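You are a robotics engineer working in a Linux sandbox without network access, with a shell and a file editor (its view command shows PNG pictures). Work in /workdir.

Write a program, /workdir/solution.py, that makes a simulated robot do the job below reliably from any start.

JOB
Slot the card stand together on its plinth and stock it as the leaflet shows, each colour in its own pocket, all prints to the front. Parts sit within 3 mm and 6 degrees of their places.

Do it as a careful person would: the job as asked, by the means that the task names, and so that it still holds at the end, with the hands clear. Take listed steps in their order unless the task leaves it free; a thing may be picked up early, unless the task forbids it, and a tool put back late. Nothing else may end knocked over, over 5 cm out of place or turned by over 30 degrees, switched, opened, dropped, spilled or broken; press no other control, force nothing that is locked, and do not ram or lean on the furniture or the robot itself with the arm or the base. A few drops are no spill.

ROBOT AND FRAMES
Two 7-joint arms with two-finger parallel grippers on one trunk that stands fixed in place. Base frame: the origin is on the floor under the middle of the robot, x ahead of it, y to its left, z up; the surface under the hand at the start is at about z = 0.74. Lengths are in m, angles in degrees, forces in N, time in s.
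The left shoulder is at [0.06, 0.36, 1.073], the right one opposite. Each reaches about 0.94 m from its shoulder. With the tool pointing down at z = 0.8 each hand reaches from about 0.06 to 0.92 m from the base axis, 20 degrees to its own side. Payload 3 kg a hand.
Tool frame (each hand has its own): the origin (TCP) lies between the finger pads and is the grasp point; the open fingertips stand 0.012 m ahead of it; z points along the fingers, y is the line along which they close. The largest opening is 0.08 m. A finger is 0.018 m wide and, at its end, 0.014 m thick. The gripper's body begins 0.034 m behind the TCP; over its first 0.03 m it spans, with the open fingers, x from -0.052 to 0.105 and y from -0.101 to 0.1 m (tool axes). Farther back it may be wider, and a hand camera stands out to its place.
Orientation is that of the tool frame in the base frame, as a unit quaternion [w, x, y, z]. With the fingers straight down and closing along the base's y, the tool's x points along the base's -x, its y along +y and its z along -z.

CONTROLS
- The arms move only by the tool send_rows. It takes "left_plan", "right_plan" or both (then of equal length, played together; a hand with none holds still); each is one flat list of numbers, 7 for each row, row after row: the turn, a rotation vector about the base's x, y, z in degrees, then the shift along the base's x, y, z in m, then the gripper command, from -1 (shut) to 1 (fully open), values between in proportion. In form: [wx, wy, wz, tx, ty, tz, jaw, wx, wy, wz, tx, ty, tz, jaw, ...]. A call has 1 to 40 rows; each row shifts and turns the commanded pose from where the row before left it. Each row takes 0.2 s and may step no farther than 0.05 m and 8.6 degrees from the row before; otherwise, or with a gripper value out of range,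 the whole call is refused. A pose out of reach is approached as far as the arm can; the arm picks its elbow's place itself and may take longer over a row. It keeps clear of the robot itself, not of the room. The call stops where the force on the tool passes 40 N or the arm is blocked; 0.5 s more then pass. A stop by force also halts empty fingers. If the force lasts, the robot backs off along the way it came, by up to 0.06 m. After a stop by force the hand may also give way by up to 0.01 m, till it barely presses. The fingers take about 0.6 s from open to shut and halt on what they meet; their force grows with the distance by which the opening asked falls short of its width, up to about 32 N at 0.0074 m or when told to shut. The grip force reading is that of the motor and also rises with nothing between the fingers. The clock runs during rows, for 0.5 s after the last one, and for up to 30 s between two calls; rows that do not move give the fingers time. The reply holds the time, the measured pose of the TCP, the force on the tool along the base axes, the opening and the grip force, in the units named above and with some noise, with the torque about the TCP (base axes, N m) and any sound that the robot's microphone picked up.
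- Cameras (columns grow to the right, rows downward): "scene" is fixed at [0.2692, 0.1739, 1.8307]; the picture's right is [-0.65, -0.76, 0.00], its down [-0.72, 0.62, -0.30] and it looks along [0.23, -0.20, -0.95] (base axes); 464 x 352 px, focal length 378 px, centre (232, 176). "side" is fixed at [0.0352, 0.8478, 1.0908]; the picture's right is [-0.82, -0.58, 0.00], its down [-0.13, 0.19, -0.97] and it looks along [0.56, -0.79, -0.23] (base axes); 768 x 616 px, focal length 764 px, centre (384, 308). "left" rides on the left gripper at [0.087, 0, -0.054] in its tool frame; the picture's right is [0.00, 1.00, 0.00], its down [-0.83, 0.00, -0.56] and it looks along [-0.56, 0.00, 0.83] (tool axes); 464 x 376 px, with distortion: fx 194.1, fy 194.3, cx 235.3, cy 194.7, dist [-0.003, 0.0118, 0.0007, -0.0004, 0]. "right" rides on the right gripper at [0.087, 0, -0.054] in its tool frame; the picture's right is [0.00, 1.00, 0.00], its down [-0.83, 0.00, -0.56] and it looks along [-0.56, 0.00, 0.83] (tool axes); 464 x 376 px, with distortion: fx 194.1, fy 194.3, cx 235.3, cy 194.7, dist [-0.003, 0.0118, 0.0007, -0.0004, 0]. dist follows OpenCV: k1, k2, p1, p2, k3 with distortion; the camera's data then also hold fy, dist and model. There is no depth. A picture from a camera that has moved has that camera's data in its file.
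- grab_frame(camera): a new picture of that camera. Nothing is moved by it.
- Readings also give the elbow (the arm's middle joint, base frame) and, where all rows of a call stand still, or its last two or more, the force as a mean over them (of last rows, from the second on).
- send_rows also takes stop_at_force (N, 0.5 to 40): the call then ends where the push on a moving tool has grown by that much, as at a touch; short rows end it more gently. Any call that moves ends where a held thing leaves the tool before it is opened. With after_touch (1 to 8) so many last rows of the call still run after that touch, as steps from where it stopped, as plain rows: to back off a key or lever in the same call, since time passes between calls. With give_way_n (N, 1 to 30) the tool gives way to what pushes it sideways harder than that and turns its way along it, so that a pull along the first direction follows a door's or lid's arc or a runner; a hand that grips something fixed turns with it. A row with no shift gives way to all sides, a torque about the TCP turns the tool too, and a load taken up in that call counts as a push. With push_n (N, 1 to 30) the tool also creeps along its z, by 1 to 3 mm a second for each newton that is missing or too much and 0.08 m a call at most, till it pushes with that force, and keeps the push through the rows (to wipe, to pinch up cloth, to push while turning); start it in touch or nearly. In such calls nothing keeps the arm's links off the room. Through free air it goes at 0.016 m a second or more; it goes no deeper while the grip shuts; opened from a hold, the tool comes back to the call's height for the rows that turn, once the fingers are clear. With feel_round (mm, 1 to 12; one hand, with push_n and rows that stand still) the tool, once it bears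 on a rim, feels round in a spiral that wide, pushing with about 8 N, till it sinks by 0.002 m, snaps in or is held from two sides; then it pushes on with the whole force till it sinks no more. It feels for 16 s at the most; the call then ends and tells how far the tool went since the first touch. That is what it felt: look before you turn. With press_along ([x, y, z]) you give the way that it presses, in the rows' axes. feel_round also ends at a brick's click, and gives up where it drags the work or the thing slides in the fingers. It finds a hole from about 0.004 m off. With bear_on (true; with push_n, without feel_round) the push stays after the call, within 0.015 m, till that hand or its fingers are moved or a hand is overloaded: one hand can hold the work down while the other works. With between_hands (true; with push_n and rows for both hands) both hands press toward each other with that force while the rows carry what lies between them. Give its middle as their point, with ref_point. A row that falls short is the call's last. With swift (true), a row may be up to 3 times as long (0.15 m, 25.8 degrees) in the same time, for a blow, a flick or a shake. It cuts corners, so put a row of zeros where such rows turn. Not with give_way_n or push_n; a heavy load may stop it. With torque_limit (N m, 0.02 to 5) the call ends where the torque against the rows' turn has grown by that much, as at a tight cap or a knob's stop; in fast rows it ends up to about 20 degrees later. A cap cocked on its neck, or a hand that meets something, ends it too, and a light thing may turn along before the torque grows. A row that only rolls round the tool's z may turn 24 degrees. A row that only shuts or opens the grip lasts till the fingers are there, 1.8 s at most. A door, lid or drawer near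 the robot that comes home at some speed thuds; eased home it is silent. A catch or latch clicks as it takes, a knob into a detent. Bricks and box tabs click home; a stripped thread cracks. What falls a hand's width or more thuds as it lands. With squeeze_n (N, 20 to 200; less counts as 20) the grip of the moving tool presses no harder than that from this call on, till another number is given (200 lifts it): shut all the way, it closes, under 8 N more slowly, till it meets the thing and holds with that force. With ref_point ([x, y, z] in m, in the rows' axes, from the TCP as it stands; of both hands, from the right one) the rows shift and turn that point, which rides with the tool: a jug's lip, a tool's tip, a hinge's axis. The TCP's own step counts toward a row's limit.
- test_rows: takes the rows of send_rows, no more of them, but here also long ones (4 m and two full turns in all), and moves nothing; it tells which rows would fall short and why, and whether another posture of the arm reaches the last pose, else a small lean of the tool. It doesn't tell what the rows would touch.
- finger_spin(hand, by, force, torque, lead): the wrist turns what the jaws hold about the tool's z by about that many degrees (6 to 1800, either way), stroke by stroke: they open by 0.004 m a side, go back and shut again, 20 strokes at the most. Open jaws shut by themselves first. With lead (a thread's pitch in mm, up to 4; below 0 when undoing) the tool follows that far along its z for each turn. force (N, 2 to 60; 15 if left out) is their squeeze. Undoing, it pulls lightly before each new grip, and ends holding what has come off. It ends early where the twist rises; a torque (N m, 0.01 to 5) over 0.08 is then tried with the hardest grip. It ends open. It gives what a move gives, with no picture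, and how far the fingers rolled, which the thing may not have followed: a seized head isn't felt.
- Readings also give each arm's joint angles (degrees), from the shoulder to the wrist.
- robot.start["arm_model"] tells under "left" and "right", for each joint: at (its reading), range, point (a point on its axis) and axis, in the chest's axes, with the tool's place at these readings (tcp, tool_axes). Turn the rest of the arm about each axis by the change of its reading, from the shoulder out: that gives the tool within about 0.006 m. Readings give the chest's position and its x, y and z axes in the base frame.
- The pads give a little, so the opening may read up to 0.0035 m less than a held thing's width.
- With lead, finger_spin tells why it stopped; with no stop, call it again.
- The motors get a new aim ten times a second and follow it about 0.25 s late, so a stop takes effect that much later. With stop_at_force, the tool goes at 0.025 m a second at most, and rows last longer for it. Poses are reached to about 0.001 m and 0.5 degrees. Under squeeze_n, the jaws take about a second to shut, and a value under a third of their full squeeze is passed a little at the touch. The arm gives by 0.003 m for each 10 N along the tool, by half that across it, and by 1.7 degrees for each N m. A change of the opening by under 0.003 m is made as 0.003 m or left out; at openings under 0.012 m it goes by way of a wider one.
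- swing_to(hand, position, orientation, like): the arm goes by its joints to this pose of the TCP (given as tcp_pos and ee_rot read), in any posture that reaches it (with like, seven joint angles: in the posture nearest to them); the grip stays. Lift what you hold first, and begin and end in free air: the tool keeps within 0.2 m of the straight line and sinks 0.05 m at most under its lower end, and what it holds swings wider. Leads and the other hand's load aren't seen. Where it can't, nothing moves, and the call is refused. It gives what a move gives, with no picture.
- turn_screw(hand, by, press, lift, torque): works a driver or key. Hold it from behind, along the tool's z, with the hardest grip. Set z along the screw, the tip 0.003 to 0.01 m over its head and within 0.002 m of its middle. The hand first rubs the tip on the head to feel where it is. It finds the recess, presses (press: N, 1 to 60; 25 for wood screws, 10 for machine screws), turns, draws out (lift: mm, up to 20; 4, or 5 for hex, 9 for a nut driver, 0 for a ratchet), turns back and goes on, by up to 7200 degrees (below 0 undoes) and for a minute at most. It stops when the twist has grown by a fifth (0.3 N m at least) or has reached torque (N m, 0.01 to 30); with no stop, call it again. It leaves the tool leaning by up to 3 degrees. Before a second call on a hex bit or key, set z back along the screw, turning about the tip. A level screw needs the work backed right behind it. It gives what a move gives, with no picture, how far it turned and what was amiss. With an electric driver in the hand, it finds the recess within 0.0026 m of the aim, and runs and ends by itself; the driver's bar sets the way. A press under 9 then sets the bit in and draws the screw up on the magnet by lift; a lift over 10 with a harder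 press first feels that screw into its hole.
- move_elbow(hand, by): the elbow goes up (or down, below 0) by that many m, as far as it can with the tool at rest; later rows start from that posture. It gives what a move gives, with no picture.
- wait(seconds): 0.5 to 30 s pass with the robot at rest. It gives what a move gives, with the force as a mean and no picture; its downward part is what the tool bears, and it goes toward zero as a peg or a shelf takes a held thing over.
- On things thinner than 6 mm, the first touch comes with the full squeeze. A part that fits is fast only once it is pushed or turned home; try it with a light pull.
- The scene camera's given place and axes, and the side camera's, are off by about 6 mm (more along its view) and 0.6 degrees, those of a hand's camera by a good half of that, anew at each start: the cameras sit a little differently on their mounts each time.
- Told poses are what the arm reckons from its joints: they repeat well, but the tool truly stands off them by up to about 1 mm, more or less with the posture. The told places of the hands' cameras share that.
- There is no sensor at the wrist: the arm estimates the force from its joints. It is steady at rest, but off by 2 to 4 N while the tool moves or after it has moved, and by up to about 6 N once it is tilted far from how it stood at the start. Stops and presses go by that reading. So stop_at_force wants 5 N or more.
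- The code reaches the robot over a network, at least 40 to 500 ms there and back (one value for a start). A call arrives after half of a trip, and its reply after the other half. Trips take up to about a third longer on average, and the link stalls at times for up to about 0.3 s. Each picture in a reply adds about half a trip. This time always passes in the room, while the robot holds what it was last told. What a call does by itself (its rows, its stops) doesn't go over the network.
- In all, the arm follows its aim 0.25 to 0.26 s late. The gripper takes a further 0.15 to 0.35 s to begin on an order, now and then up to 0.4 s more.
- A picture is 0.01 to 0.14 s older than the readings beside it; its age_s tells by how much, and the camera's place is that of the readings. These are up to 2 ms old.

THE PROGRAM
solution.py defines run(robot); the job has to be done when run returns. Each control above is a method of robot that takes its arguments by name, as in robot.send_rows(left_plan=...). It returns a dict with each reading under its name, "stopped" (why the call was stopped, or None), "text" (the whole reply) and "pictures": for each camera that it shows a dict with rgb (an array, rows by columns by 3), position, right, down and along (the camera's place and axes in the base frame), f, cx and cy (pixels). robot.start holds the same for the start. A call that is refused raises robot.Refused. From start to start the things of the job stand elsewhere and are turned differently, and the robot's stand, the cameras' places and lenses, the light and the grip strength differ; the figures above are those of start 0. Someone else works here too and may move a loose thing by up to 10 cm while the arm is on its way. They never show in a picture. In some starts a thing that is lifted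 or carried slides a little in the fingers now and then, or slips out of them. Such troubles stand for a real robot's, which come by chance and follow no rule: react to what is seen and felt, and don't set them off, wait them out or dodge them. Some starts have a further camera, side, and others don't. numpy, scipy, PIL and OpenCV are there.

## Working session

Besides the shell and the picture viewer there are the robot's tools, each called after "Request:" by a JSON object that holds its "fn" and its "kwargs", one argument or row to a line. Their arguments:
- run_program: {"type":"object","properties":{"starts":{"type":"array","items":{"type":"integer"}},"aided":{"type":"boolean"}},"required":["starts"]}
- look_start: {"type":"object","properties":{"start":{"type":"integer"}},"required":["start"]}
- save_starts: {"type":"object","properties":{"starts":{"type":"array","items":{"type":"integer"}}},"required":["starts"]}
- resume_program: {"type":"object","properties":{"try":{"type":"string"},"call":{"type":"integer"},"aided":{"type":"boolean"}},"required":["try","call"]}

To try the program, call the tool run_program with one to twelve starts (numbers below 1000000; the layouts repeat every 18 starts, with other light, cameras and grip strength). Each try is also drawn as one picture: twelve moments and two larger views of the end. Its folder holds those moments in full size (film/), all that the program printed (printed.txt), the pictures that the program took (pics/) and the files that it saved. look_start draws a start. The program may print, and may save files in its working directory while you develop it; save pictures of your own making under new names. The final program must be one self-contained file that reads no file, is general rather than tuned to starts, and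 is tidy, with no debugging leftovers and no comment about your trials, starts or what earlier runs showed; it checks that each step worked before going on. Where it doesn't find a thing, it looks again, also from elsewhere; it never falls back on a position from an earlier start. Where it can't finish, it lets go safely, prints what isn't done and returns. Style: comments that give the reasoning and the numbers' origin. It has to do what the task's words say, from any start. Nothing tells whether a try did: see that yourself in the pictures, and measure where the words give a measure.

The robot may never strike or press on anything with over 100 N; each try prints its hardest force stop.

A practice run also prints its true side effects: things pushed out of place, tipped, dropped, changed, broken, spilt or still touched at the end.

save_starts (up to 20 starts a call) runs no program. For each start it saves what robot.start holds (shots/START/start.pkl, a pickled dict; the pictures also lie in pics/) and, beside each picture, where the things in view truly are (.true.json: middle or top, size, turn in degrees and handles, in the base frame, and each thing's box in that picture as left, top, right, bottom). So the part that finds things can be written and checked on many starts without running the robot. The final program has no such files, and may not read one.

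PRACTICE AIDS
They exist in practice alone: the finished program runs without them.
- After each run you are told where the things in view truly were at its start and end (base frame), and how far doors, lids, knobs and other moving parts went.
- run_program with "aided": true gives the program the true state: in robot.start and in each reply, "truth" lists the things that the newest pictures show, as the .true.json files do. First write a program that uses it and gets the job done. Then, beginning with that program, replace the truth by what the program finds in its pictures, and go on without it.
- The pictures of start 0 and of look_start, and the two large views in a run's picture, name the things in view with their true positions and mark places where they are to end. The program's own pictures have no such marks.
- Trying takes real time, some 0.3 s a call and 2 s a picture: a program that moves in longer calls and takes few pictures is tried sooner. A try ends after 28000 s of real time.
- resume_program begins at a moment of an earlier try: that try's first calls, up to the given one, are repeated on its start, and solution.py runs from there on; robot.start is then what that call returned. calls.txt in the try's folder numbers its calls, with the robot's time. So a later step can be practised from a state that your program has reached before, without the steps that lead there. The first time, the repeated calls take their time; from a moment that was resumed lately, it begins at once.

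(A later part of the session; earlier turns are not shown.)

```bash
cd /workdir && cat src/j_job.py
```

```text
# ---------------------------------------------------------------- handling the parts

STAND_OFF = 55  # mm before a grasp; no part reaches more than 30 mm past the TCP toward the palm
TOUCH = 9       # N; the force reading strays by 4 N, one way or the other as the arm turns back
HOME = 7.5      # mm; a part that hangs on an edge is at least 10 mm too high
# Where a part meets an edge it is tapped down at these offsets (mm, across and along its slot).
# A slot leaves 0.4 mm on either side, and the pictures are good to 1 mm, at worst to 3 mm.
RIM_TAPS = ((0.8, 0), (-0.8, 0), (0, 0), (1.6, 0), (-1.6, 0), (0, 1), (0, -1), (0.8, 1), (-0.8, -1),
            (0.8, -1), (-0.8, 1), (2.4, 0), (-2.4, 0))
NOTCH_TAPS = tuple((0, side * along) for along in (0.9, 1.8, 2.7, 3.6, 0.4, 1.3, 2.2) for side in (1, -1))


class Hands(Watch):
    """Picks parts up, sets them down and fits them into the stand."""

    def __init__(self, robot):
        super().__init__(robot)
        self.setbacks = []  # arms and tool poses that could not be reached

    def approach(self, arm, before, tool):
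        try:
            self.travel(arm, before, tool)
        except NoWay:
            self.setbacks.append((arm, tool))
            raise

    def pick(self, thing, move, views):
        arm, grasp = move.arm, move.grasp
        self.approach(arm, back(thing.T @ grasp.T, STAND_OFF), thing.T @ grasp.T)
        view = self.shoot(arm)
        play = self.play_of(thing, 1.5)
        if (self.still_there(thing, [view], play, refit=False) is False
                or not self.still_there(thing, views + [view], play)):
            raise Trouble(f"the {thing.name} has been moved")
        tool = thing.T @ grasp.T
        arm.jaws(move.opening)
        self.setbacks.append((arm, tool))  # until the grasp has worked
        arm.line(back(tool, 40))
        if arm.line(tool, step=5, stop_at_force=TOUCH):
            raise Trouble(f"the fingers met something at the {thing.name}")
        # Packs are cartons and get the softest grip; the rest is solid and needs a firm one.
        arm.width = grasp.width
        arm.jaws(0, squeeze_n=20 if thing.shape is PACK else 200)
        if not arm.holds:
            raise Trouble(f"the fingers missed the {thing.name}")
        self.setbacks.pop()
        thing.local, thing.parent, arm.lifted = inv(grasp.T), arm, -tool[2, :3]
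        arm.line(raised(arm.aim, 40), step=10)
        self.check_hold(thing)

    @staticmethod
    def check_hold(thing):
        if not thing.parent.holds:
            raise Trouble(f"the {thing.name} has slipped out")

    def recover(self):
        """After a trouble: notes what has left the hands, and takes them up and clear."""
        for arm in self.arms:
            load = self.load(arm)
            # The robot may report a slip only now, as a stop of the first move.
            with contextlib.suppress(Trouble):
                if load and not arm.holds:
                    self.lose(load)
                    arm.jaws(min(arm.width + 10, 80))
                    arm.line(raised(arm.aim, 50), step=15)
                elif (load or arm.opening) and self.room_to_things(arm, arm.joints, self.obstacles())[0] > 12:
                    continue
                elif load:
                    lifts = [raised(arm.aim, mm) for mm in range(10, 140, 10)]
                    room = self.room_to_things(arm, arm.model.solve(lifts, arm.joints)[0], self.obstacles())
                    arm.line(lifts[np.argmax(room > 12)], step=8)
                else:
                    arm.jaws(max(arm.opening, min(arm.gap + 10, 80)))
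                    arm.line(back(arm.aim, STAND_OFF), step=10)

    @staticmethod
    def grip_play(thing, height=0.03):
        """The pads fix a part across the fingers; between them it can shift and turn. Its height
        keeps to the guess, since one rim of a 5 mm edge is easily taken for the other."""
        across, upward = abs(thing.local[1, :3]) > 0.7, abs(thing.T[2, :3]) > 0.7
        # Of the sign little more than its foot shows, which cannot tell a shift from a tilt.
        mm, degrees = (0.7, 0.05) if thing.shape is SIGN else (2.5, 3)
        return spread(np.select([across, upward], [0.4, height], mm), np.where(across, degrees, 0.25))

    def find_in_hand(self, thing, views):
        """A part can slide in the fingers by more than a fit spans, the way its weight pulls now
        or did when it was lifted, and it can turn between the pads."""
        # The sign's foot alone would show a turn, and the dark slot under it looks the same.
        arm, slides = thing.parent, [turn("y", 7), turn("y", -7)] * (thing.shape is not SIGN)
        for down in np.unique(np.round([-arm.tool[2, :3], arm.lifted], 1), axis=0):
            slides += [shift(*down * [mm, 0, mm]) for mm in (5.5, 11, 16.5, -5.5)]
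        self.best_guess(thing, views, self.grip_play(thing),
                        [slide @ thing.local for slide in slides], self.grip_play(thing, 1))

    def measure(self, thing, arms):
        """Fits the stand and a part at it to a picture from each hand, the one that holds first."""
        plinth, views = self.scene.plinth, [self.shoot(arm) for arm in arms]
        held = thing.parent in self.arms
        seated = [part for part in self.scene.family(plinth) if part is not plinth and part is not thing]
        before = {part: part.local for part in seated + [plinth]}
        free = {plinth: STAND_PLAY, thing: self.grip_play(thing) if held else seat_play(thing),
                **{view.stand: spread(1, 0.15) for view in views[1:]},
                **{part: spread(0.3, 0.2) for part in seated}}
        sight = fit(views, [plinth, thing] + seated, free, self.scene.known())
        if sight[thing][0] < 0.85:
            (self.find_in_hand if held else self.find_in_seat)(thing, views)
            sight = fit(views, [plinth, thing] + seated, free, self.scene.known(), (2, 1.5, 1.5))
        for part in seated:
            part.local = before[part]
        if share_of([sight[part] for part in before]) < 0.55:
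            plinth.local = before[plinth]
            raise StandMoved("the stand is not as it was")
        if sight[thing][0] < 0.5:
            raise Trouble(f"the {thing.name} is not as it should be")
        return views

    def heights(self, thing, goal):
        """How far (mm) above its seat a part clears all of the stand, and the rim of its slot."""
        plinth, lifts = self.scene.plinth, np.arange(0, 130)
        stand = solids_of(self.scene.family(plinth))
        over = stand.clearance(thing.shape.boxes, [plinth.T @ shift(0, 0, lift) @ goal for lift in lifts])
        aside = stand.clearance(thing.shape.boxes, [plinth.T @ shift(2, -4.5, lift) @ goal for lift in lifts])
        return lifts[np.argmax(over > 6 * MM)], lifts[np.argmax(aside > 0)]

    def post_watcher(self, thing, tools):
        """The holding hand sees the part edge-on; the other one looks across its fingers.
        Returns the arms whose cameras see the part."""
        arm, across = thing.parent, tools[0][:3, 1]
        marks = outline(thing, tools[0] @ thing.local)
        far_out = abs((marks - marks.mean(0)) @ np.cross(across, [0, 0, 1]))
        try:
            self.look_at(self.other(arm), marks[far_out >= np.median(far_out)], 0.18,
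                         lambda d: 2 * min(abs(d @ across), 0.65), arm.model.solve(tools, arm.joints)[0])
        except NoWay:
            return [arm]
        return [arm, self.other(arm)]

    @staticmethod
    def lower(arm, tool):
        """Down till the part bears on something, which should be at this pose of the tool.
        The arm gives by 3 mm before the force tells. Says whether it did."""
        if arm.line(raised(tool, -7), step=2, stop_at_force=TOUCH):
            return True
        arm.line(tool)
        return False

    def tap_in(self, thing, taps, depth):
        """Taps a part that has met an edge down at one offset after another, till it sinks."""
        arm = thing.parent
        stuck, (along, across) = arm.aim, self.scene.plinth.T[:3, :2].T
        if thing.shape is CHEEK:
            along, across = across, along
        for a, b in taps:
            spot = pose((a * across + b * along) * MM) @ stuck
            arm.line(raised(arm.aim, 4), raised(spot, 4), raised(spot, 2))
            self.lower(arm, raised(spot, -depth))
            if arm.tool[2, 3] < stuck[2, 3] - 4 * MM:
                break

    def insert(self, thing, move):
        arm, plinth = move.arm, self.scene.plinth
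        goal = inv(plinth.T) @ move.goal
        clear, rim = self.heights(thing, goal)
        foot = np.array([thing.shape.low, thing.shape.low * [-1, -1, 1]])  # two opposite corners
        nudge, home = np.zeros(3), HOME

        def tool(up, rearward=0.0):
            return plinth.T @ shift(0, rearward, up) @ goal @ pose(nudge) @ inv(thing.local)

        def errors():
            return put(inv(plinth.T @ goal) @ thing.T, foot) - foot

        def height():
            return errors()[:, 2].max() / MM

        self.approach(arm, tool(max(clear + 15, 100)), tool(0))
        self.check_hold(thing)
        if self.still_there(plinth, [self.shoot(arm)], spread((2, 2, 1), (0.1, 0.1, 1)), refit=False) is False:
            raise StandMoved("the stand has been moved")
        arm.line(tool(clear + 15))
        arms = self.post_watcher(thing, [tool(rim), tool(0), tool(clear + 15), back(tool(0), STAND_OFF)])
        self.measure(thing, arms)
        # Risers and boards behind a part rise higher than those before it, so it first keeps shy of them.
        arm.line(tool(clear + 10, -1.5))
        if arm.line(tool(rim + 8, -1.5), step=4, stop_at_force=TOUCH):
            arm.line(raised(arm.aim, 6))
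        for _ in range(4):
            self.measure(thing, arms)
            arm.line(tool(height()), tool(height() - 1.5))
            if not self.lower(arm, tool(0)) or height() > 2.5:
                self.measure(thing, arms)
            tilt = np.diff(errors()[:, 2])[0]
            if thing.shape is PACK:
                # A pack has 3.5 mm of room on either side, and turns in its soft grip on what it meets.
                nudge[0] -= np.clip(tilt, -2.5 * MM, 2.5 * MM)
            elif abs(tilt) < 4 * MM:
                # A board first enters the cheeks' notches, and then its own have to meet the cheeks.
                stages = [(RIM_TAPS, home, np.inf)]
                if thing in self.scene.boards:
                    stages = [(RIM_TAPS, BOARD_NOTCH + 7, np.inf), (NOTCH_TAPS, home, BOARD_NOTCH + 7)]
                for taps, low, high in stages:
                    if low < height() < high:
                        # Once it has hung, it must come clearly lower than that to count as home.
                        home = min(home, height() - 3)
                        self.tap_in(thing, taps, height())
            if height() < home:
                break
            arm.line(raised(arm.aim, max(rim + 8 - errors()[:, 2].min() / MM, 6)), step=5)
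        else:
            raise Trouble(f"the {thing.name} does not go in")
        # Let go, it sinks straight down and stands level; a slot leaves it no play to speak of.
        settled = goal @ pose(errors().mean(0) * [1, 1, 0] * (thing not in self.scene.racked))
        self.let_go(thing, move, plinth)
        thing.local = settled
        return self.measure(thing, arms)

    def set_down(self, thing, move):
        arm = move.arm

        def tool(up):
            return raised(move.goal, up) @ inv(thing.local)

        self.approach(arm, tool(25), tool(0))
        self.check_hold(thing)
        # A flat part stands only if it is put down within 3 degrees of upright; that takes two views.
        if thing in self.scene.racked:
            arms = self.post_watcher(thing, [tool(25), tool(0), back(tool(0), STAND_OFF)])
            if len(arms) == 2:
                self.find_in_hand(thing, [self.shoot(each) for each in arms])
        else:
            self.find_in_hand(thing, [self.shoot(arm)])
        arm.line(tool(12))
        if not self.lower(arm, tool(0)):
            self.lower(arm, tool(-8))
        self.let_go(thing, move, None)

    def let_go(self, thing, move, base):
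        self.check_hold(thing)
        move.arm.jaws(move.release)
        thing.attach(base)
        move.arm.line(back(move.arm.aim, STAND_OFF), step=15)


# ---------------------------------------------------------------- planning the moves

# In the plinth's frame: what the finished stand takes up, and where the hands work at it.
STAND_SPACE = boxes_mm([[-104, 104, -92, 92, 1, 200]])
WORK_SPACE = boxes_mm([[-150, 150, -270, 110, -16, 200]])


class Planner(Hands):
    """Works out which arm is to move which part, by which grasp, and where to."""

    def rate(self, arm, tools, widths, obstacles, plays):
        """For tool poses round a part: a cost (infinite if the hand cannot come, open and lift there)
        and the best opening, which exceeds the part's width by one of the `plays`."""
        costs, openings = np.full(len(tools), np.inf), np.zeros(len(tools))
        steep = -tools[:, 2, 2] > STEEP
        for width, play in itertools.product(np.unique(widths), plays):
            opening, some = min(width + play, 80), np.nonzero(steep & (widths == width))[0]
            room = np.full(len(some), 40.0)
            for gap, stage in ((opening, tools), (width, tools), (opening, back(tools, 18)),
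                               (opening, back(tools, 45)), (opening, raised(tools, 30))):
                if len(some):
                    room = np.minimum(room, obstacles.clearance(hand_boxes(gap), stage[some], 0.012) / MM)
                    some, room = some[room > 1], room[room > 1]
            cost = 3 / room + 3 / (opening - width)
            better = cost < costs[some]
            costs[some[better]], openings[some[better]] = cost[better], opening
        some = np.nonzero(costs < np.inf)[0]
        if len(some):
            postures, reach = arm.model.solve(tools[some])
            balls, radii = arm.model.balls(postures)
            free = (obstacles.to_points(balls).min(2) - radii).min(1) > 0.01
            # Rows go well only near the usual posture: on the arm's own side, the elbow up.
            across = -arm.model.side * tools[some, 1, 3]
            odd = 8 * np.maximum(across - 0.15, 0) + np.maximum(abs(postures[:, 2]) / DEG - 25, 0) / 15
            for stage in (back(tools[some], STAND_OFF), raised(tools[some], 100)):
                postures, there = arm.model.solve(stage, postures)
                reach = np.minimum(reach, there)
                if (across > 0.1).any():
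                    free &= self.room_between(arm, postures, self.parked[self.other(arm)]) > 10
            effort = 6 / np.maximum(reach, 3) + 1.5 * (1 + tools[some, 2, 2]) + odd
            costs[some] += np.where(free & (reach > 3), effort, np.inf)
        for tool in (tool for which, tool in self.setbacks if which is arm):
            costs += 4 * np.exp(-np.linalg.norm((tools - tool)[:, :3] * [3, 3, 3, 30], axis=(1, 2)))
        return costs, openings

    def moves(self, arm, thing, start, goals, obstacles):
        """The moves of a part from `start` to one of the goals in one grasp, the best first.
        Without a start, the arm has the part in its hand."""
        if start is None:
            grasps = [Grasp(inv(thing.local), arm.width, 0)] * (thing.parent is arm)
        else:
            grasps = grasps_for(thing.shape)
        holds, widths = np.array([g.T for g in grasps]).reshape(-1, 4, 4), np.array([g.width for g in grasps])
        goals = np.asarray(goals)
        suits = (-(goals[:, None, 2, :3] * holds[:, :3, 2]).sum(2) > STEEP).any(0)
        costs, openings = np.where(suits, [g.cost for g in grasps], np.inf), np.zeros(len(grasps))
        if start is not None:
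            more, openings[suits] = self.rate(arm, start @ holds[suits], widths[suits], obstacles, (18, 10, 6))
            costs[suits] += more
        best = [i for i in np.argsort(costs)[:max(3000 // len(goals), 24)] if costs[i] < np.inf]
        if not best:
            return []
        pairs = np.array(list(itertools.product(best, range(len(goals)))))
        more, releases = self.rate(arm, goals[pairs[:, 1]] @ holds[pairs[:, 0]], widths[pairs[:, 0]], obstacles, (10, 6))
        total = costs[pairs[:, 0]] + more
        return [Move(total[k], arm, grasps[pairs[k, 0]], goals[pairs[k, 1]], openings[pairs[k, 0]], releases[k])
                for k in np.argsort(total)[:200] if total[k] < np.inf]

    def options(self, thing, start, goals, obstacles):
        """For each goal that one grasp can reach, the best move of either arm; the best first."""
        best = {}
        for move in sorted((m for arm in self.arms for m in self.moves(arm, thing, start, goals, obstacles)),
                           key=lambda move: move.cost):
            best.setdefault(move.goal.tobytes(), move)
        return list(best.values())

    def spots(self, thing):
        """Places with much room round them, on the tray or on the table between the things."""
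        scene = self.scene
        bases = [base for base in (scene.tray, scene.rack, scene.plinth) if base.local is not None]
        hull = cv2.convexHull(np.float32(np.concatenate([put(b.T, b.shape.corners)[:, :2] for b in bases])))
        places = np.array([[x, y, TABLE + 0.01] for x, y in grid(Scene.REGION, 0.015).reshape(-1, 2)
                           if cv2.pointPolygonTest(hull, (x, y), True) > 0.03])
        room = np.minimum(solids_of(scene.known(thing, scene.tray)).to_points(places).min(1),
                          Solids([(WORK_SPACE, scene.plinth.T)]).to_points(places).min(1) + 0.04)
        inside = self.on_tray(places)
        places[:, 2] = TABLE + TRAY.high[2] * (inside > 0)
        score = np.where(abs(inside) > 0.03, np.minimum(room, 0.15) + 0.3 * np.minimum(abs(inside), 0.07), 0)
        chosen = []
        while len(chosen) < 4 and score.max() > 0.06:
            chosen.append(places[score.argmax()])
            score[np.linalg.norm(places - chosen[-1], axis=1) < 0.09] = 0
        return chosen

    def on_tray(self, points):
        """How far inside the tray's edge the points lie."""
        return np.min(TRAY.high[:2] - abs(put(inv(self.scene.tray.T), points)[..., :2]), -1)

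    def rest_poses(self, thing, turns):
        """Poses for a part to be left in, level and clear of everything."""
        obstacles, poses = self.obstacles(thing, self.scene.tray), []
        for spot, rest, yaw in itertools.product(self.spots(thing), resting(thing.shape, *turns), range(0, 360, 30)):
            T = pose(spot) @ turn("z", yaw + heading(self.scene.tray.T)) @ rest
            inside = self.on_tray(put(T, thing.shape.corners))
            level = inside.min() > 0 if spot[2] > TABLE else inside.max() < -0.01
            if level and obstacles.clearance(thing.shape.hull, raised(T, 12))[0] > 10 * MM:
                poses.append(T)
        return poses

    def route(self, thing, start, goals, obstacles, stops):
        """The cost of getting a part to a goal with so many stops to regrasp it, and the first move.
        At the last stop it stands upright; at the one before it may lie on any side."""
        if stops == 0:
            return next(((move.cost, move) for move in self.options(thing, start, goals, obstacles)), (np.inf, None))
        turns = [np.eye(4)] if stops == 1 else [turn("x", 90), turn("x", -90)] + [
            turn("y", angle) for angle in (90, -90) if thing.shape is PACK]
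        rests, routes = self.rest_poses(thing, turns), []
        for move in (self.options(thing, start, rests, obstacles) if rests else [])[:12 * stops]:
            routes.append((move.cost + self.route(thing, move.goal, goals, obstacles, stops - 1)[0], move))
            if sum(cost < np.inf for cost, _ in routes) == 3:
                break
        return min(routes, key=lambda route: route[0], default=(np.inf, None))

    def start_of(self, thing):
        return None if thing.parent in self.arms else thing.T

    def first_move(self, thing, goals, *without):
        """The first move of the shortest good route, or None."""
        obstacles, start = self.obstacles(thing, *without), self.start_of(thing)
        direct, move = self.route(thing, start, goals, obstacles, 0)
        if thing.shape is PACK and not thing.read and thing.T[2, 2] < 0.9:
            direct = np.inf  # stood up first, it can be read
        # Beyond a cost of 5, a grasp is close to what the arm or the gaps allow. A flat part
        # topples easily, so it is put down only for more cause, and never on its side.
        flat = thing in self.scene.racked
        for stops in ((1,) if flat else (1, 2)) if direct > 5 + 3 * flat else ():
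            cost, other = self.route(thing, start, goals, obstacles, stops)
            if min(cost, direct) < np.inf:
                return move if direct < cost - 1 else other
        return move

    def aside(self, thing, *without):
        """A move that gets a part out of the way, or None."""
        obstacles = self.obstacles(thing, *without)
        for axis, angles in (("x", [0]), ("x", [90, -90]), ("y", [90, -90]), ("y", [180])):
            turns = [turn(axis, angle) for angle in angles]
            rests = [T for T in self.rest_poses(thing, turns) if apart(T, thing.T)[0] > 50 or thing.parent]
            for move in self.options(thing, self.start_of(thing), rests, obstacles) if rests else []:
                return move
        return None

    def unblock(self, thing, plan, depth=2):
        """The part to move first, and its move: `plan` for the thing itself if that gives one,
        else a neighbour without which it would."""
        move = plan()
        if move:
            return thing, move
        others = [other for other in self.loose_things() if other is not thing]
        places = [thing.T[:3, 3], self.scene.plinth.T[:3, 3]]
        others.sort(key=lambda other: np.linalg.norm(other.T[:3, 3] - places, axis=1).min())
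        for count in (1, 2, 3, 5) if depth and not thing.parent in self.arms else ():
            for blockers in itertools.combinations(others[:max(count, 5 - count)], count):
                if plan(*blockers):
                    for other in blockers:
                        with contextlib.suppress(NoWay):
                            return self.unblock(other, functools.partial(self.aside, other), depth - 1)
        raise NoWay(f"there is no way to grasp the {thing.name}")

    def next_move(self, thing, seat):
        """The part to move next so as to seat this one, and its move."""
        held = next((load for load in map(self.load, self.arms) if load), None)
        stand = Solids([(STAND_SPACE, self.scene.plinth.T)])
        strays = [other for other in self.loose_things()
                  if other is not thing and stand.clearance(other.shape.boxes, other.T)[0] < 0]
        if held is thing or not (held or strays):
            return self.unblock(thing, functools.partial(self.first_move, thing, self.goals(thing, seat)))
        stray = held or max(strays, key=lambda other: other.T[2, 3])
        return self.unblock(stray, functools.partial(self.aside, stray))

    def goals(self, thing, seat):
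        both_ways = thing in self.scene.boards + self.scene.shelves
        return [self.scene.plinth.T @ seat @ turn("z", yaw) for yaw in (0, 180)[:1 + both_ways]]


# ---------------------------------------------------------------- the job

class Job(Planner):
    def __init__(self, robot):
        super().__init__(robot)
        self.done = []  # parts and their seats

    def is_seated(self, thing, seat):
        """Within the task's 3 mm and 6 degrees, less what the pictures may be off."""
        middle = pose(thing.shape.middle)
        return thing.parent is self.scene.plinth and any(
            mm < 2.6 and degrees < 4.5 for mm, degrees in
            (apart(goal @ middle, thing.T @ middle) for goal in self.goals(thing, seat)))

    def advance(self, thing, seat):
        """One move that brings a part nearer to its seat."""
        for lost in [part for part in self.scene.things if part.local is None]:
            self.search(lost)
        moved, move = self.next_move(thing, seat)
        if moved.parent not in self.arms:
            views = self.inspect(moved, move.arm)
            self.review(views, moved)
            if self.is_seated(thing, seat):
                return
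            seen, (moved, move) = moved, self.next_move(thing, seat)
            self.pick(moved, move, views if moved is seen else self.inspect(moved, move.arm))
        if moved is thing and any(apart(move.goal, goal)[0] < 10 for goal in self.goals(thing, seat)):
            views = self.insert(thing, move)
            if thing.shape is PACK:
                self.read_label(thing, move.arm, views)
            if thing in self.scene.racked and self.is_seated(thing, seat):
                # A slot leaves less play than the measurement has error.
                thing.local = min((seat, seat @ turn("z", 180)), key=lambda T: apart(T, thing.local)[1])
        else:
            self.set_down(moved, move)

    def install(self, thing, seat):
        troubles, thing.seat = 0, seat
        for _ in range(24):
            try:
                self.advance(thing, seat)
                if self.is_seated(thing, seat):
                    return
            except Trouble as trouble:
                troubles += 1
                self.recover()
                if troubles > 9:
                    raise
                if isinstance(trouble, StandMoved):
                    self.search_base(self.scene.plinth)
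        raise Trouble(f"the {thing.name} does not come to sit in its place")

    def steps(self):
        """Parts and their seats in the leaflet's order. Where it leaves a choice, among the shelves
        and between the packs of a row, the one that is easiest to get at comes first."""
        scene, places = self.scene, seats()
        yield from zip(scene.cheeks + scene.boards, places)
        shelves = list(scene.shelves)
        for seat in places[8:5:-1]:
            shelf, _ = self.easiest([(shelf, seat) for shelf in shelves])
            shelves.remove(shelf)
            yield shelf, seat
        yield scene.sign, places[9]
        for row in (0, 2, 4):
            pair = list(zip(self.stock[row:row + 2], places[10 + row:]))
            first = self.easiest(pair)
            yield from sorted(pair, key=lambda step: step[0] is not first[0])

    def easiest(self, steps):
        def cost(step):
            thing = step[0]
            return self.route(thing, thing.T, self.goals(*step), self.obstacles(thing), 0)[0]

        return min(steps, key=cost)

    def misplaced(self):
        """A last look at the whole stand from the front: the parts that are not in their seats."""
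        plinth, views = self.scene.plinth, []
        front = -plinth.T[:3, 1]
        marks = np.concatenate([outline(thing) for thing in self.stock + [self.scene.sign]])
        for arm in self.arms:
            views += self.look_round(arm, marks, 0.24, 1, lambda d: 2 * min(d @ front, 0.6))
        parts = [thing for thing, _ in self.done]
        free = {plinth: STAND_PLAY, **{thing: spread(0.3, 0.2) for thing in parts},
                **{view.stand: spread(1, 0.15) for view in views}}
        before = [thing.local for thing in parts]
        sight = fit(views, [plinth] + parts, free, self.scene.known())
        for thing, local in zip(parts, before):
            thing.local = local
        for thing in self.scene.shelves + self.stock:
            if sight[thing][1] > 25:
                self.find_in_seat(thing, views)
        for thing in parts:
            if sight[thing][0] < 0.4 and sight[thing][1] > 40:
                self.inspect(thing, self.arm_for(thing.T[:3, 3]))
        for pack in self.stock:
            self.scene.read_print(pack, views)
        return [(thing, seat) for thing, seat in self.done if not self.is_seated(thing, seat)]

    def build(self):
        for yaw in (0, 35, -35):
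            try:
                self.survey(yaw)
                break
            except Trouble:
                self.recover()
                if yaw < 0:
                    raise
        for step in self.steps():
            self.install(*step)
            self.done.append(step)
        for thing, _ in self.misplaced():
            # A shelf can be taken hold of only when its packs are out of the way.
            for pack in self.stock if thing.shape is SHELF else ():
                if abs((pack.local - thing.local)[1, 3]) < 10 * MM:
                    pack.attach(None)
        for step in self.done:
            if not self.is_seated(*step):
                self.install(*step)

    def stand_clear(self):
        """Puts down what a hand still holds, and takes both hands away."""
        for arm in self.arms:
            for _ in range(3):
                try:
                    load = self.load(arm)
                    if load:
                        self.set_down(*self.unblock(load, functools.partial(self.aside, load)))
                    self.park(arm)
                    break
                except Trouble:
                    self.recover()


def run(robot):
    job = Job(robot)
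    try:
        job.build()
    except Trouble as trouble:
        scene, done = job.scene, [thing for thing, _ in job.done]
        left = [thing.name for thing in scene.racked + scene.shelves + scene.packs if thing not in done]
        print(f"Stopped, since {trouble}. Not in place: {', '.join(left) or 'see above'}.")
    job.stand_clear()
```

```bash
cd /workdir && cat src/f_arm.py src/g_cell.py src/i_watch.py
```

```text
# ---------------------------------------------------------------- moving one arm

class Trouble(Exception):
    """A step did not work out; the text says how."""


class NoWay(Trouble):
    """An arm cannot get somewhere; it has touched nothing in trying."""


class Arm(Link):
    """Keeps the commanded pose of one hand, since rows are steps from that pose."""

    parent = None

    def __init__(self, robot, name, readings):
        self.robot, self.name, self.readings = robot, name, readings
        chest = pose(readings["chest position"], np.array(readings["chest axes"]).T)
        self.model = Kinematics(robot.start["arm_model"][name], chest)
        self.aim = self.tool
        self.opening = round(self.gap)  # asked, in mm
        self.width = 0                  # of the part that it took last, in mm
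        self.lifted = np.zeros(3)       # where "down" was in the tool frame as it took that part
        self.mount = Mount()

    @property
    def tool(self):
        w, x, y, z = self.readings[self.name + "_ee_rot"]
        return pose(self.readings[self.name + "_tcp_pos"], Rotation.from_quat([x, y, z, w]).as_matrix())

    local = tool

    @property
    def joints(self):
        return np.array(self.readings[self.name + "_joint angles"]) * DEG

    @property
    def gap(self):
        return self.readings[self.name + "_finger_gap"] / MM

    @property
    def holds(self):
        """The pads give, so the opening reads up to 3.5 mm less than the part's width."""
        return -3.5 < self.gap - self.width < 2

    def rows(self, poses, **options):
        """One row for each pose. Returns whether a touch that was asked for ended them."""
        for first in range(0, len(poses), 40):
            plan, passed = [], [self.aim]
            for T in poses[first:first + 40]:
                # The robot rounds rows to four decimals; the aim follows the rounded steps.
                spin = Rotation.from_matrix(T[:3, :3] @ self.aim[:3, :3].T).as_rotvec(degrees=True).round(4)
                step = (T[:3, 3] - self.aim[:3, 3]).round(4)
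                self.aim = pose(self.aim[:3, 3] + step,
                                Rotation.from_rotvec(spin, degrees=True).as_matrix() @ self.aim[:3, :3])
                passed.append(self.aim)
                plan += [*spin, *step, min(self.opening / 40 - 1, 1)]
            reply = self.robot.send_rows(**{self.name + "_plan": [float(v) for v in plan]}, **options)
            self.readings.update(reply)
            why = reply["stopped"] or ""
            if "as much as was asked" in why:
                # After a touch the aim lies on the rows' line, after other stops at the tool.
                line = [between(A, B, s) for A, B in zip(passed, passed[1:]) for s in np.linspace(0, 1, 21)]
                self.aim = min(line, key=lambda T: np.hypot(*apart(T, self.tool))) if "line" in why else self.tool
                return True
            if why or any("out of reach" in key for key in reply):
                self.aim = self.tool
                raise self._trouble(why)
        return False

    def _trouble(self, why):
        return Trouble(why.split(";")[0]) if why else NoWay(f"the {self.name} hand cannot get there")

    def line(self, *goals, step=30, **options):
        """Straight through the goals, at `step` mm and at most 8 degrees a row."""
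        poses, here = [], self.aim
        for goal in goals:
            mm, degrees = apart(here, goal)
            count = int(max(mm / step, degrees / min(8, step))) + 1
            poses += [between(here, goal, (i + 1) / count) for i in range(count)]
            here = goal
        return self.rows(poses, **options)

    def jaws(self, opening, **options):
        self.opening = opening
        self.rows([self.aim], **options)

    def swing(self, goal, posture):
        """By the joints to a pose. Says whether the robot took that on."""
        x, y, z, w = Rotation.from_matrix(goal[:3, :3]).as_quat()
        try:
            reply = self.robot.swing_to(hand=self.name, position=goal[:3, 3].tolist(),
                                        orientation=[float(v) for v in (w, x, y, z)],
                                        like=(posture / DEG).tolist())
        except self.robot.Refused:
            return False
        self.readings.update(reply)
        self.aim = goal
        if reply["stopped"] or max(apart(goal, self.tool)) > 4:
            self.aim = self.tool
            raise self._trouble(reply["stopped"])
        return True
# ---------------------------------------------------------------- moving and looking with both arms

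TABLE_BOX = boxes_mm([[200, 2000, -2000, 2000, 0, TABLE / MM]])
CAMERA_BOX = boxes_mm([[-30, 30] * 3])
OWN_PALM = boxes_mm([[-44, 30, -101, 101, -60, -32]])  # what a hand's camera sees of its palm


def hand_boxes(gap):
    return np.r_[PALM, finger_boxes(gap)]


def back(T, mm):
    """The tool drawn back along its fingers."""
    return T @ shift(z=-mm)


def viewing(point, yaw, tilt, distance, aside=12):
    """The tool pose whose camera has the point `aside` degrees off its axis, clear of the fingers."""
    tool = turn("z", yaw) @ turn("y", tilt) @ DOWN
    sight = (tool @ CAMERA @ turn("x", aside))[:3, 2]
    return pose(point - sight * distance - put(tool, CAMERA[:3, 3])) @ tool


@functools.lru_cache(maxsize=None)
def viewings(distance):
    """Tool poses that look at the origin. From a tilt of 30 degrees on the camera looks away from
    its own hand, and so gets close to things that the other hand is busy with."""
    return np.array([viewing(np.zeros(3), yaw, tilt, distance + more, aside) for yaw in range(-180, 180, 20)
                     for tilt, aside in ((-30, 10), (-15, 12), (0, 12), (15, 12), (30, 22), (45, 24), (57, 24))
                     for more in (0, 0.03, 0.06, 0.1, 0.14, 0.19)])


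def in_picture(tools, points):
    """For each tool pose, which points its camera has in view past the open fingers."""
    local = np.einsum("nji,nmj->nmi", tools[:, :3, :3], points - tools[:, None, :3, 3])
    x, y, z = np.moveaxis(put(inv(CAMERA), local), -1, 0)
    own = Solids([(np.r_[OWN_PALM, finger_boxes(80)], np.eye(4))]).hide(local.reshape(-1, 3), CAMERA[:3, 3])
    return (abs(x) < 1.05 * z) & (abs(y) < 0.85 * z) & ~own.reshape(z.shape)  # the lens less a margin


class Cell:
    """The robot in its scene."""

    def __init__(self, robot):
        self.robot, self.readings, self.scene = robot, dict(robot.start), Scene()
        self.left, self.right = self.arms = [Arm(robot, name, self.readings) for name in HANDS]
        self.unseen = 0  # mm: how tall a thing can be that has not been found yet
        self.fixtures = [(CAMERA_BOX, pose(picture["position"]))
                         for name, picture in robot.start["pictures"].items() if name not in HANDS]
        self.parking = {arm: self._parking(arm) for arm in self.arms}
        self.parked = {arm: arm.model.solve(self.parking[arm])[0][0] for arm in self.arms}

    def _parking(self, arm):
        """Swung out to its own side, as far as the fixed cameras leave room."""
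        for swing in (65, 55, 45, 35):
            tool = pose([*arm.model.points[0, :2], 1.1]) @ turn("z", swing * arm.model.side) @ shift(400) @ DOWN
            if self.room_to_things(arm, arm.model.solve(tool)[0], Solids(self.fixtures))[0] > 30:
                break
        return tool

    def other(self, arm):
        return self.left if arm is self.right else self.right

    def load(self, arm):
        return next((thing for thing in self.scene.things if thing.parent is arm), None)

    def obstacles(self, *but):
        standing = [thing for thing in self.scene.known(*but) if thing.parent not in self.arms]
        return Solids([(TABLE_BOX, shift(z=self.unseen)), *self.fixtures]
                      + [(thing.shape.boxes, thing.T) for thing in standing])

    def room_to_things(self, arm, postures, obstacles):
        """How far (mm) the arm, its hand and its load stay from the obstacles."""
        tools, load = arm.model.chain(postures)[0], self.load(arm)
        balls, radii = arm.model.balls(postures)
        room = np.minimum(obstacles.clearance(hand_boxes(arm.gap if load else 80), tools),
                          (obstacles.to_points(balls).min(2) - radii).min(1))
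        return (np.minimum(room, obstacles.clearance(load.shape.hull, tools @ load.local)) if load else room) / MM

    def room_between(self, arm, postures, other_posture):
        """How far (mm) the arm in each posture stays from the other arm in one posture, beyond
        the 40 mm that the robot itself insists on."""
        other, load = self.other(arm), self.load(arm)
        tools, other_tool = arm.model.chain(postures)[0], other.model.chain(other_posture)[0][0]
        balls, radii = arm.model.balls(postures)
        other_balls = other.model.balls(other_posture)[0][0]
        other_hand = Solids([(hand_boxes(80), other_tool)] + [
            (thing.shape.hull, other_tool @ thing.local) for thing in self.scene.things if thing.parent is other])
        seen_from_tool = np.einsum("nji,nbj->nbi", tools[:, :3, :3], other_balls - tools[:, None, :3, 3])
        rooms = [(np.linalg.norm(balls[:, :, None] - other_balls, axis=3) - radii[:, None] - radii).min((1, 2)),
                 (other_hand.to_points(balls).min(2) - radii).min(1),
                 (Solids([(hand_boxes(80), np.eye(4))]).to_points(seen_from_tool).min(2) - radii).min(1),
                 other_hand.clearance(hand_boxes(80), tools, 0.08)]
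        if load:
            rooms.append(other_hand.clearance(load.shape.hull, tools @ load.local) + 0.03)
        return np.min(rooms, 0) / MM - 40

    def _route(self, arm, goal, posture):
        """Up, across by the joints, and down again, as low as is clear: two postures, or None."""
        lifts = np.array([0, 25, 55, 90, 130, 180, 240])
        obstacles, other_posture, ends = self.obstacles(), self.other(arm).joints, []
        for T, seed in ((arm.aim, arm.joints), (goal, posture)):
            postures, reach = arm.model.solve([raised(T, lift) for lift in lifts], seed)
            free = (reach > 0) & (self.room_between(arm, postures, other_posture) > 0) | (lifts == 0)
            ends.append(postures[:np.argmin(np.r_[free, False])])
        for i, j in sorted(np.ndindex(len(ends[0]), len(ends[1])), key=lambda ij: sum(lifts[list(ij)])):
            shares = np.linspace(0, 1, int(abs(ends[0][i] - ends[1][j]).max() / (2 * DEG)) + 5)
            path = ends[0][i] + (ends[1][j] - ends[0][i]) * shares[:, None]
            # The joints lag unevenly at speed, so the way needs more room than its ends.
            tcp = arm.model.chain(path)[0][:, :3, 3]
            away = np.linalg.norm(tcp[:, None] - tcp[[0, -1]], axis=2).min(1) / MM
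            needed = np.minimum(8 + away / 4, 25)
            to_other = self.room_between(arm, path, other_posture)
            if ((self.room_to_things(arm, path, obstacles) > needed).all()
                    and (to_other > np.minimum(needed - 20, to_other[0] - 3 + away / 4)).all()):
                return raised(arm.aim, lifts[i]), path, raised(goal, lifts[j])
        return None

    def _swing(self, arm, path, goal):
        """swing_to keeps to the direct way only if that strays little, so long ways are halved."""
        tools = arm.model.chain(path)[0]
        tcp, half = tools[:, :3, 3], len(path) // 2
        stray = np.linalg.norm(tcp - np.linspace(tcp[0], tcp[-1], len(tcp)), axis=1).max()
        if len(path) > 8 and (stray > 0.12 or tcp[:, 2].min() < tcp[[0, -1], 2].min() - 0.03):
            self._swing(arm, path[:half + 1], tools[half])
            self._swing(arm, path[half:], goal)
        elif not arm.swing(goal, path[-1]):
            # swing_to keeps farther from the other arm's base than rows do.
            arm.line(*tools[3:-1:3], goal, step=40)

    def go(self, arm, goal, posture=None):
        """Through free air to a pose, in a posture near the given one. Says whether there was a way."""
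        postures, reach = arm.model.solve(goal, posture)
        route = reach[0] > 0 and self._route(arm, goal, postures[0])
        if not route:
            return False
        up, path, above = route
        try:
            if apart(arm.aim, up)[0] > 1:
                arm.line(up, step=40)
            self._swing(arm, path, above)
            if apart(above, goal)[0] > 1:
                arm.line(goal, step=40)
        except NoWay:
            return False
        return True

    def go_round(self, arm, goal, posture=None):
        return self.go(arm, goal, posture) or (self.go(arm, self.ready(arm)) and self.go(arm, goal, posture))

    def travel(self, arm, goal, onward=None):
        """Like go, but if need be the other arm makes way, and this one goes by open space.
        The posture is one from which the arm can go straight on to `onward`, and up again."""
        other, onward = self.other(arm), goal if onward is None else onward
        posture = arm.model.solve(onward)[0][0]
        ahead = arm.model.solve([goal, onward, raised(onward, 130)], posture)[0]
        if self.room_between(arm, ahead, other.joints).min() > 15 and self.go(arm, goal, posture):
            return
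        if not self.is_parked(other):
            self.go_round(other, self.parking[other])
        if not self.go_round(arm, goal, posture):
            raise NoWay(f"there is no free way for the {arm.name} hand")

    @staticmethod
    def ready(arm):
        return pose([0.45, 0.36 * arm.model.side, 1.1]) @ DOWN

    def is_parked(self, arm):
        return apart(arm.tool, self.parking[arm])[0] < 20

    def park(self, arm):
        if not self.is_parked(arm):
            self.travel(arm, self.parking[arm])

    def shoot(self, arm):
        """A picture from a hand's camera."""
        other, wider = self.other(arm), np.array([-2, 2]) * MM
        balls, radii = other.model.balls(other.joints)
        robot = Solids([(np.r_[OWN_PALM, finger_boxes(arm.gap) + wider], arm.tool),
                        (hand_boxes(other.gap) + 1.5 * wider, other.tool)]
                       + [(np.tile([-0.8 * r, 0.8 * r], (1, 3, 1)), pose(p)) for p, r in zip(balls[0], radii)])
        return View(self.robot.grab_frame(camera=arm.name)["pictures"][arm.name], arm.mount, robot)

    def viewpoints(self, arm, points, distance, merit=None, beside=()):
        """Tool poses to see the points from, the best first. `merit` rates the directions from
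        them to the camera, and `beside` lists postures that the other arm is going to take."""
        middle = points.mean(0)
        tools = pose(middle) @ viewings(distance)
        postures, reach = arm.model.solve(tools)
        obstacles, some = self.obstacles(), np.nonzero(reach > 8)[0]
        if len(some):
            some = some[self.room_to_things(arm, postures[some], obstacles) > 22]
        for posture in [*beside, self.parked[self.other(arm)]]:
            if len(some):
                some = some[self.room_between(arm, postures[some], posture) > 5]
        hiding = [obstacles] + [Solids([(hand_boxes(30), T)]) for posture in beside[:1]
                                for T in self.other(arm).model.chain(posture)[0]]
        scores = []
        for i, seen in zip(some, in_picture(tools[some], points)):
            sight = put(tools[i], CAMERA[:3, 3]) - middle
            seen &= ~np.any([solids.hide(points, middle + sight) for solids in hiding], 0)
            effort = abs(postures[i] - arm.joints).max() / np.pi + max(0, 25 - reach[i]) / 50
            scores.append(2 * seen.mean() - 5 * np.linalg.norm(sight) - 0.4 * effort
                          + (merit(sight / np.linalg.norm(sight)) if merit else 0))
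        return tools[some[np.argsort(scores)[::-1]]]

    def look_at(self, arm, points, distance, merit=None, beside=()):
        """A picture of the points. With `beside`, the other arm is busy and stays where it is."""
        for rank, tool in enumerate(self.viewpoints(arm, points, distance, merit, beside)[:40]):
            try:
                if rank == 0 and not len(beside):
                    self.travel(arm, tool)
                elif not (self.go_round if rank % 8 == 7 else self.go)(arm, tool):
                    continue
            except NoWay:
                continue
            if arm.opening < 80 and not self.load(arm):
                arm.jaws(80)
            return self.shoot(arm)
        raise NoWay(f"the {arm.name} camera cannot get a view")

    def look_round(self, arm, points, distance, count, merit=lambda d: 0):
        """Several views, from directions as far apart as the arm allows."""
        views, sights = [], []

        def novelty(d):
            return merit(d) + 1.5 * min([np.linalg.norm(d - sight) for sight in sights] + [0.9])

        for _ in range(count):
            views.append(self.look_at(arm, points, distance, novelty))
            sight = views[-1].eye - points.mean(0)
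            sights.append(sight / np.linalg.norm(sight))
        return views


def outline(thing, T=None):
    """Points just off a thing's surface, to judge how much of it a camera would see."""
    points, normals = thing.shape.skin(45)
    return put(thing.T if T is None else T, points + np.sign(normals) * MM)


# ---------------------------------------------------------------- knowing where things are

# Places on the table (x, y to the arm's own side) and the tool's tilt for each. Seen from 0.44 m
# they cover all that the arms reach, and every place there from several sides.
SWEEP = ((0.45, 0.1, 5), (0.67, 0.02, 0), (0.71, 0.2, 15), (0.67, 0.48, 15), (0.46, 0.36, 8), (0.34, 0.45, 25))
ON_TABLE = spread((10, 10, 0), (0, 0, 3))  # a thing that lies flat, roughly placed
IN_RACK = spread((0.8, 0.8, 0.3), 0.4)     # the play between the rack's posts
MOUNT = spread(4, 0.5)                     # a hand camera's told place, from the task
STAND = spread(0.4, 0.06)                  # the arm's own error, from posture to posture
STAND_PLAY = spread((1.5, 1.5, 0.3), (0.05, 0.05, 0.7))  # the loose plinth, from look to look


def seat_play(thing):
    """How far a part that rests in its place can be off, by the room round it."""
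    if thing.shape is PACK:
        return spread((2, 2, 0.05), (1, 0.5, 1.5))
    return spread((1.5 if thing.shape is SHELF else 0.4, 0.4, 0.05), 0.5)


class StandMoved(Trouble):
    """The plinth is not where it was last measured."""


class Watch(Cell):
    """Finds the things and keeps track of them."""

    stock = None  # the packs, in the order of the pockets

    def sweep(self, yaw):
        views = []
        for arm in self.arms[::-1]:
            self.park(self.other(arm))
            for x, y, tilt in SWEEP:
                tool = viewing(np.array([x, y * arm.model.side, TABLE]), yaw, tilt, 0.44)
                with contextlib.suppress(NoWay):
                    if arm.model.solve(tool)[1][0] > 0:
                        self.travel(arm, tool)
                        views.append(self.shoot(arm))
        return views

    def calibrate(self, views):
        """Fits the plinth and the cameras' true places on the hands to close views from all sides."""
        plinth, scene = self.scene.plinth, self.scene.known()
        free = {plinth: ON_TABLE, **{arm.mount: MOUNT for arm in self.arms}}
        trials, guess = [], plinth.local
        for yaw in (0, 90, 180, 270):  # close views settle which side is the front
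            for link in free:
                link.local = guess @ turn("z", yaw) if link is plinth else np.eye(4)
            sight = fit(views, [plinth], free, scene, (14, 12, 10, 8, 8, 6, 6, 4, 4, 3, 2, 1.5))
            trials.append((sight[plinth][0], yaw, [link.local for link in free]))
        for link, local in zip(free, max(trials)[2]):
            link.local = local
        free.update({plinth: spread(0.5, 0.1), **{view.stand: STAND for view in views}})
        if fit(views, [plinth], free, scene, (2, 1.5, 1.5))[plinth][0] < 0.7:
            raise Trouble("the plinth is not where it was first seen")

    def survey(self, yaw):
        """Finds everything anew, with the cameras turned by `yaw` for the first look round."""
        scene = self.scene = Scene()
        self.unseen = 270  # the leaflet
        views = self.sweep(yaw)
        if not (scene.find_plinth(views) and scene.find_leaflet(views)):
            raise Trouble("the plinth or the leaflet is not in sight")
        self.unseen = 120  # a cheek in the rack
        close = []
        for arm in self.arms:
            self.park(self.other(arm))
            close += self.look_round(arm, outline(scene.plinth), 0.21, 4)
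        self.calibrate(close)
        views += close
        if not scene.find_rack(views):
            raise Trouble("the rack is not in sight")
        for thing in scene.packs + scene.shelves:
            if not scene.find_loose(thing, views):
                views += self.sweep(yaw + 40)
                if not scene.find_loose(thing, views):
                    raise Trouble(f"the {thing.name} is not in sight")
        scene.find_tray(views)
        scene.find_leaflet(views)
        self.unseen = 0
        close = self.look_round(self.arm_for(scene.rack.T[:3, 3]), outline(scene.rack), 0.3, 2)
        # All things in all views at once pin the cameras down better than the plinth alone does.
        bases = [scene.plinth, scene.rack, *scene.shelves, *scene.packs]
        fit(views + close, bases + scene.racked,
            {**dict.fromkeys(bases, spread((3, 3, 0.3), (0.05, 0.05, 1.5))), **{arm.mount: MOUNT for arm in self.arms},
             **{view.stand: STAND for view in views + close}}, scene.known())
        self.stock = scene.read_map(views) or self.read_map_closely()
        return views

    def read_map_closely(self):
        leaflet = self.scene.leaflet
        cells = put(leaflet.T, np.array([[x, -1, z] for x, z in MAP_CELLS]) * MM)
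        views = self.look_round(self.arm_for(cells[0]), cells, 0.25, 3)
        stock = self.scene.find_leaflet(views) and self.scene.read_map(views)
        if not stock:
            raise Trouble("the leaflet's map cannot be read")
        return stock

    def still_there(self, thing, views, play, enough=0.55, refit=True):
        """Fits a thing, with what rides on it, near its last pose. Says whether it is there,
        or None if the views show too little of it to tell."""
        before = thing.local
        sight = fit(views, self.scene.family(thing), {thing: play}, self.scene.known()).values()
        there = share_of(sight) > enough if sum(count for _, count in sight) >= 25 else None
        if not (there and refit):
            thing.local = before
        return there

    def best_guess(self, thing, views, play, rivals, rival_play):
        """Fits a part from its pose and from rival ones. A rival has to do clearly better,
        since labels, creases and shadows bear out some of a wrong pose too."""
        def share(guess, room):
            thing.local = guess
            return fit(views, [thing], {thing: room}, self.scene.known(), (4, 3, 1.5))[thing][0]

        to_beat, best = share(thing.local, play) + 0.13, thing.local
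        for rival in rivals if to_beat < 1 else ():
            now = share(rival, rival_play)
            if now > to_beat:
                to_beat, best = now, thing.local
        thing.local = best

    def find_in_seat(self, thing, views):
        """A flat part may hang on its slot's rim; a shelf or a pack may have been pushed along."""
        offsets = [shift(z=10.5)] if thing in self.scene.racked else [shift(5), shift(-5)]
        self.best_guess(thing, views, seat_play(thing), [T @ thing.local for T in offsets], seat_play(thing))

    def loose_things(self):
        return [thing for thing in self.scene.shelves + self.scene.packs + self.scene.racked
                if thing.local is not None and thing.parent is None]

    def arm_for(self, place):
        """The arm to look at a place: the one on that side, unless it has a part in its hand."""
        near = self.left if place[1] > 0.1 else self.right
        return self.other(near) if self.load(near) else near

    def look_about(self, place, distance):
        """Three views of the table round a place, from above anything that may stand there."""
        around = np.insert(grid(place[:2, None] + [-0.1, 0.11], 0.05), 2, TABLE + 0.04, axis=2)
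        self.unseen = 120
        try:
            return self.look_round(self.arm_for(place), around.reshape(-1, 3), distance, 3)
        finally:
            self.unseen = 0

    @staticmethod
    def lose(thing):
        if thing.local is not None:
            thing.last, thing.local, thing.parent, thing.read = thing.T, None, None, False

    def search(self, thing):
        """Finds a thing that has left its place: first close by, then all over the table."""
        self.lose(thing)
        place = put(thing.last, thing.shape.middle)
        for distance in (0.3, 0.22):
            views = self.look_about(place, distance)
            if self.fell_home(thing, views) or self.scene.find_loose(
                    thing, views, place[:2, None] + [-0.16, 0.16], (0.02, 0.06, 0.1, 0.15)):
                return
        if not any(self.scene.find_loose(thing, self.sweep(yaw), heights=(0.03, 0.08)) for yaw in (0, 40)):
            raise Trouble(f"the {thing.name} is not to be found")

    def fell_home(self, thing, views):
        """Among parts of its own colour only its edges show a part, so its seat is tried by those."""
        plinth = self.scene.plinth
        if thing.seat is not None and np.linalg.norm((plinth.T @ thing.seat - thing.last)[:2, 3]) < 0.03:
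            thing.local, thing.parent = thing.seat, plinth
            self.find_in_seat(thing, views)
            if self.still_there(thing, views, seat_play(thing), 0.7) and self.scene.colour_fits(thing, views):
                return True
            thing.local, thing.parent = None, None
        return False

    def search_base(self, base):
        """Finds the plinth or the rack anew, and says whether it has moved."""
        before = base.T
        if not any(self.scene.find_base(base, self.look_about(before[:3, 3], distance)) for distance in (0.34, 0.42)):
            raise Trouble(f"the {base.name} is not to be found")
        return max(apart(before, base.T)) > 1.2

    def review(self, views, *but):
        """Someone may have moved things: looks for each that the views miss in its place."""
        for thing in self.loose_things():
            if thing not in but and self.still_there(thing, views, spread(2, 2), refit=False) is False:
                self.inspect(thing, self.arm_for(thing.T[:3, 3]))

    def play_of(self, thing, mm):
        """How far a part may be from where it was last seen: `mm` if nothing holds it."""
        if thing.parent is self.scene.rack:
            return IN_RACK
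        return seat_play(thing) if thing.parent else spread(mm, mm)

    def inspect(self, thing, arm):
        """Close views of a thing, and its pose from them."""
        for attempt in range(3):
            if thing in self.scene.racked:
                # Seen edge-on, a flat part would not show where it stands along its slot.
                normal = thing.T[:3, 0 if thing.shape is CHEEK else 1]
                views = self.look_round(arm, outline(thing), 0.2, 1 if thing.parent and not attempt else 2,
                                        lambda d: min(abs(d @ normal), 0.5))
            else:
                views = self.look_round(arm, outline(thing), 0.18, 2)
            if self.still_there(thing, views, self.play_of(thing, 4)) and self.scene.colour_fits(thing, views):
                return views + (self.read_label(thing, arm, views) if thing.shape is PACK else [])
            if attempt or not (thing.parent and self.search_base(thing.parent)):
                self.search(thing)
        raise Trouble(f"the {thing.name} does not show clearly")

    def read_label(self, pack, arm, views):
        """Settles which way round a pack is, if need be with more views, which it returns."""
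        self.scene.read_print(pack, views)
        more = []
        while not pack.read and len(more) < 2 and pack.T[2, 1] < 0.5:  # no view gets under a pack
            front = -pack.T[:3, 1]
            marks = put(pack.T, np.array([[x, -14, z] for x in (-15, 15) for z in (-30, 22, 38)]) * MM)
            more.append(self.look_at(arm, marks, 0.15 + 0.04 * len(more), lambda d: 3 * min(d @ front, 0.75)))
            self.still_there(pack, views + more, spread(1, 1))
            self.scene.read_print(pack, views + more)
        return more
```

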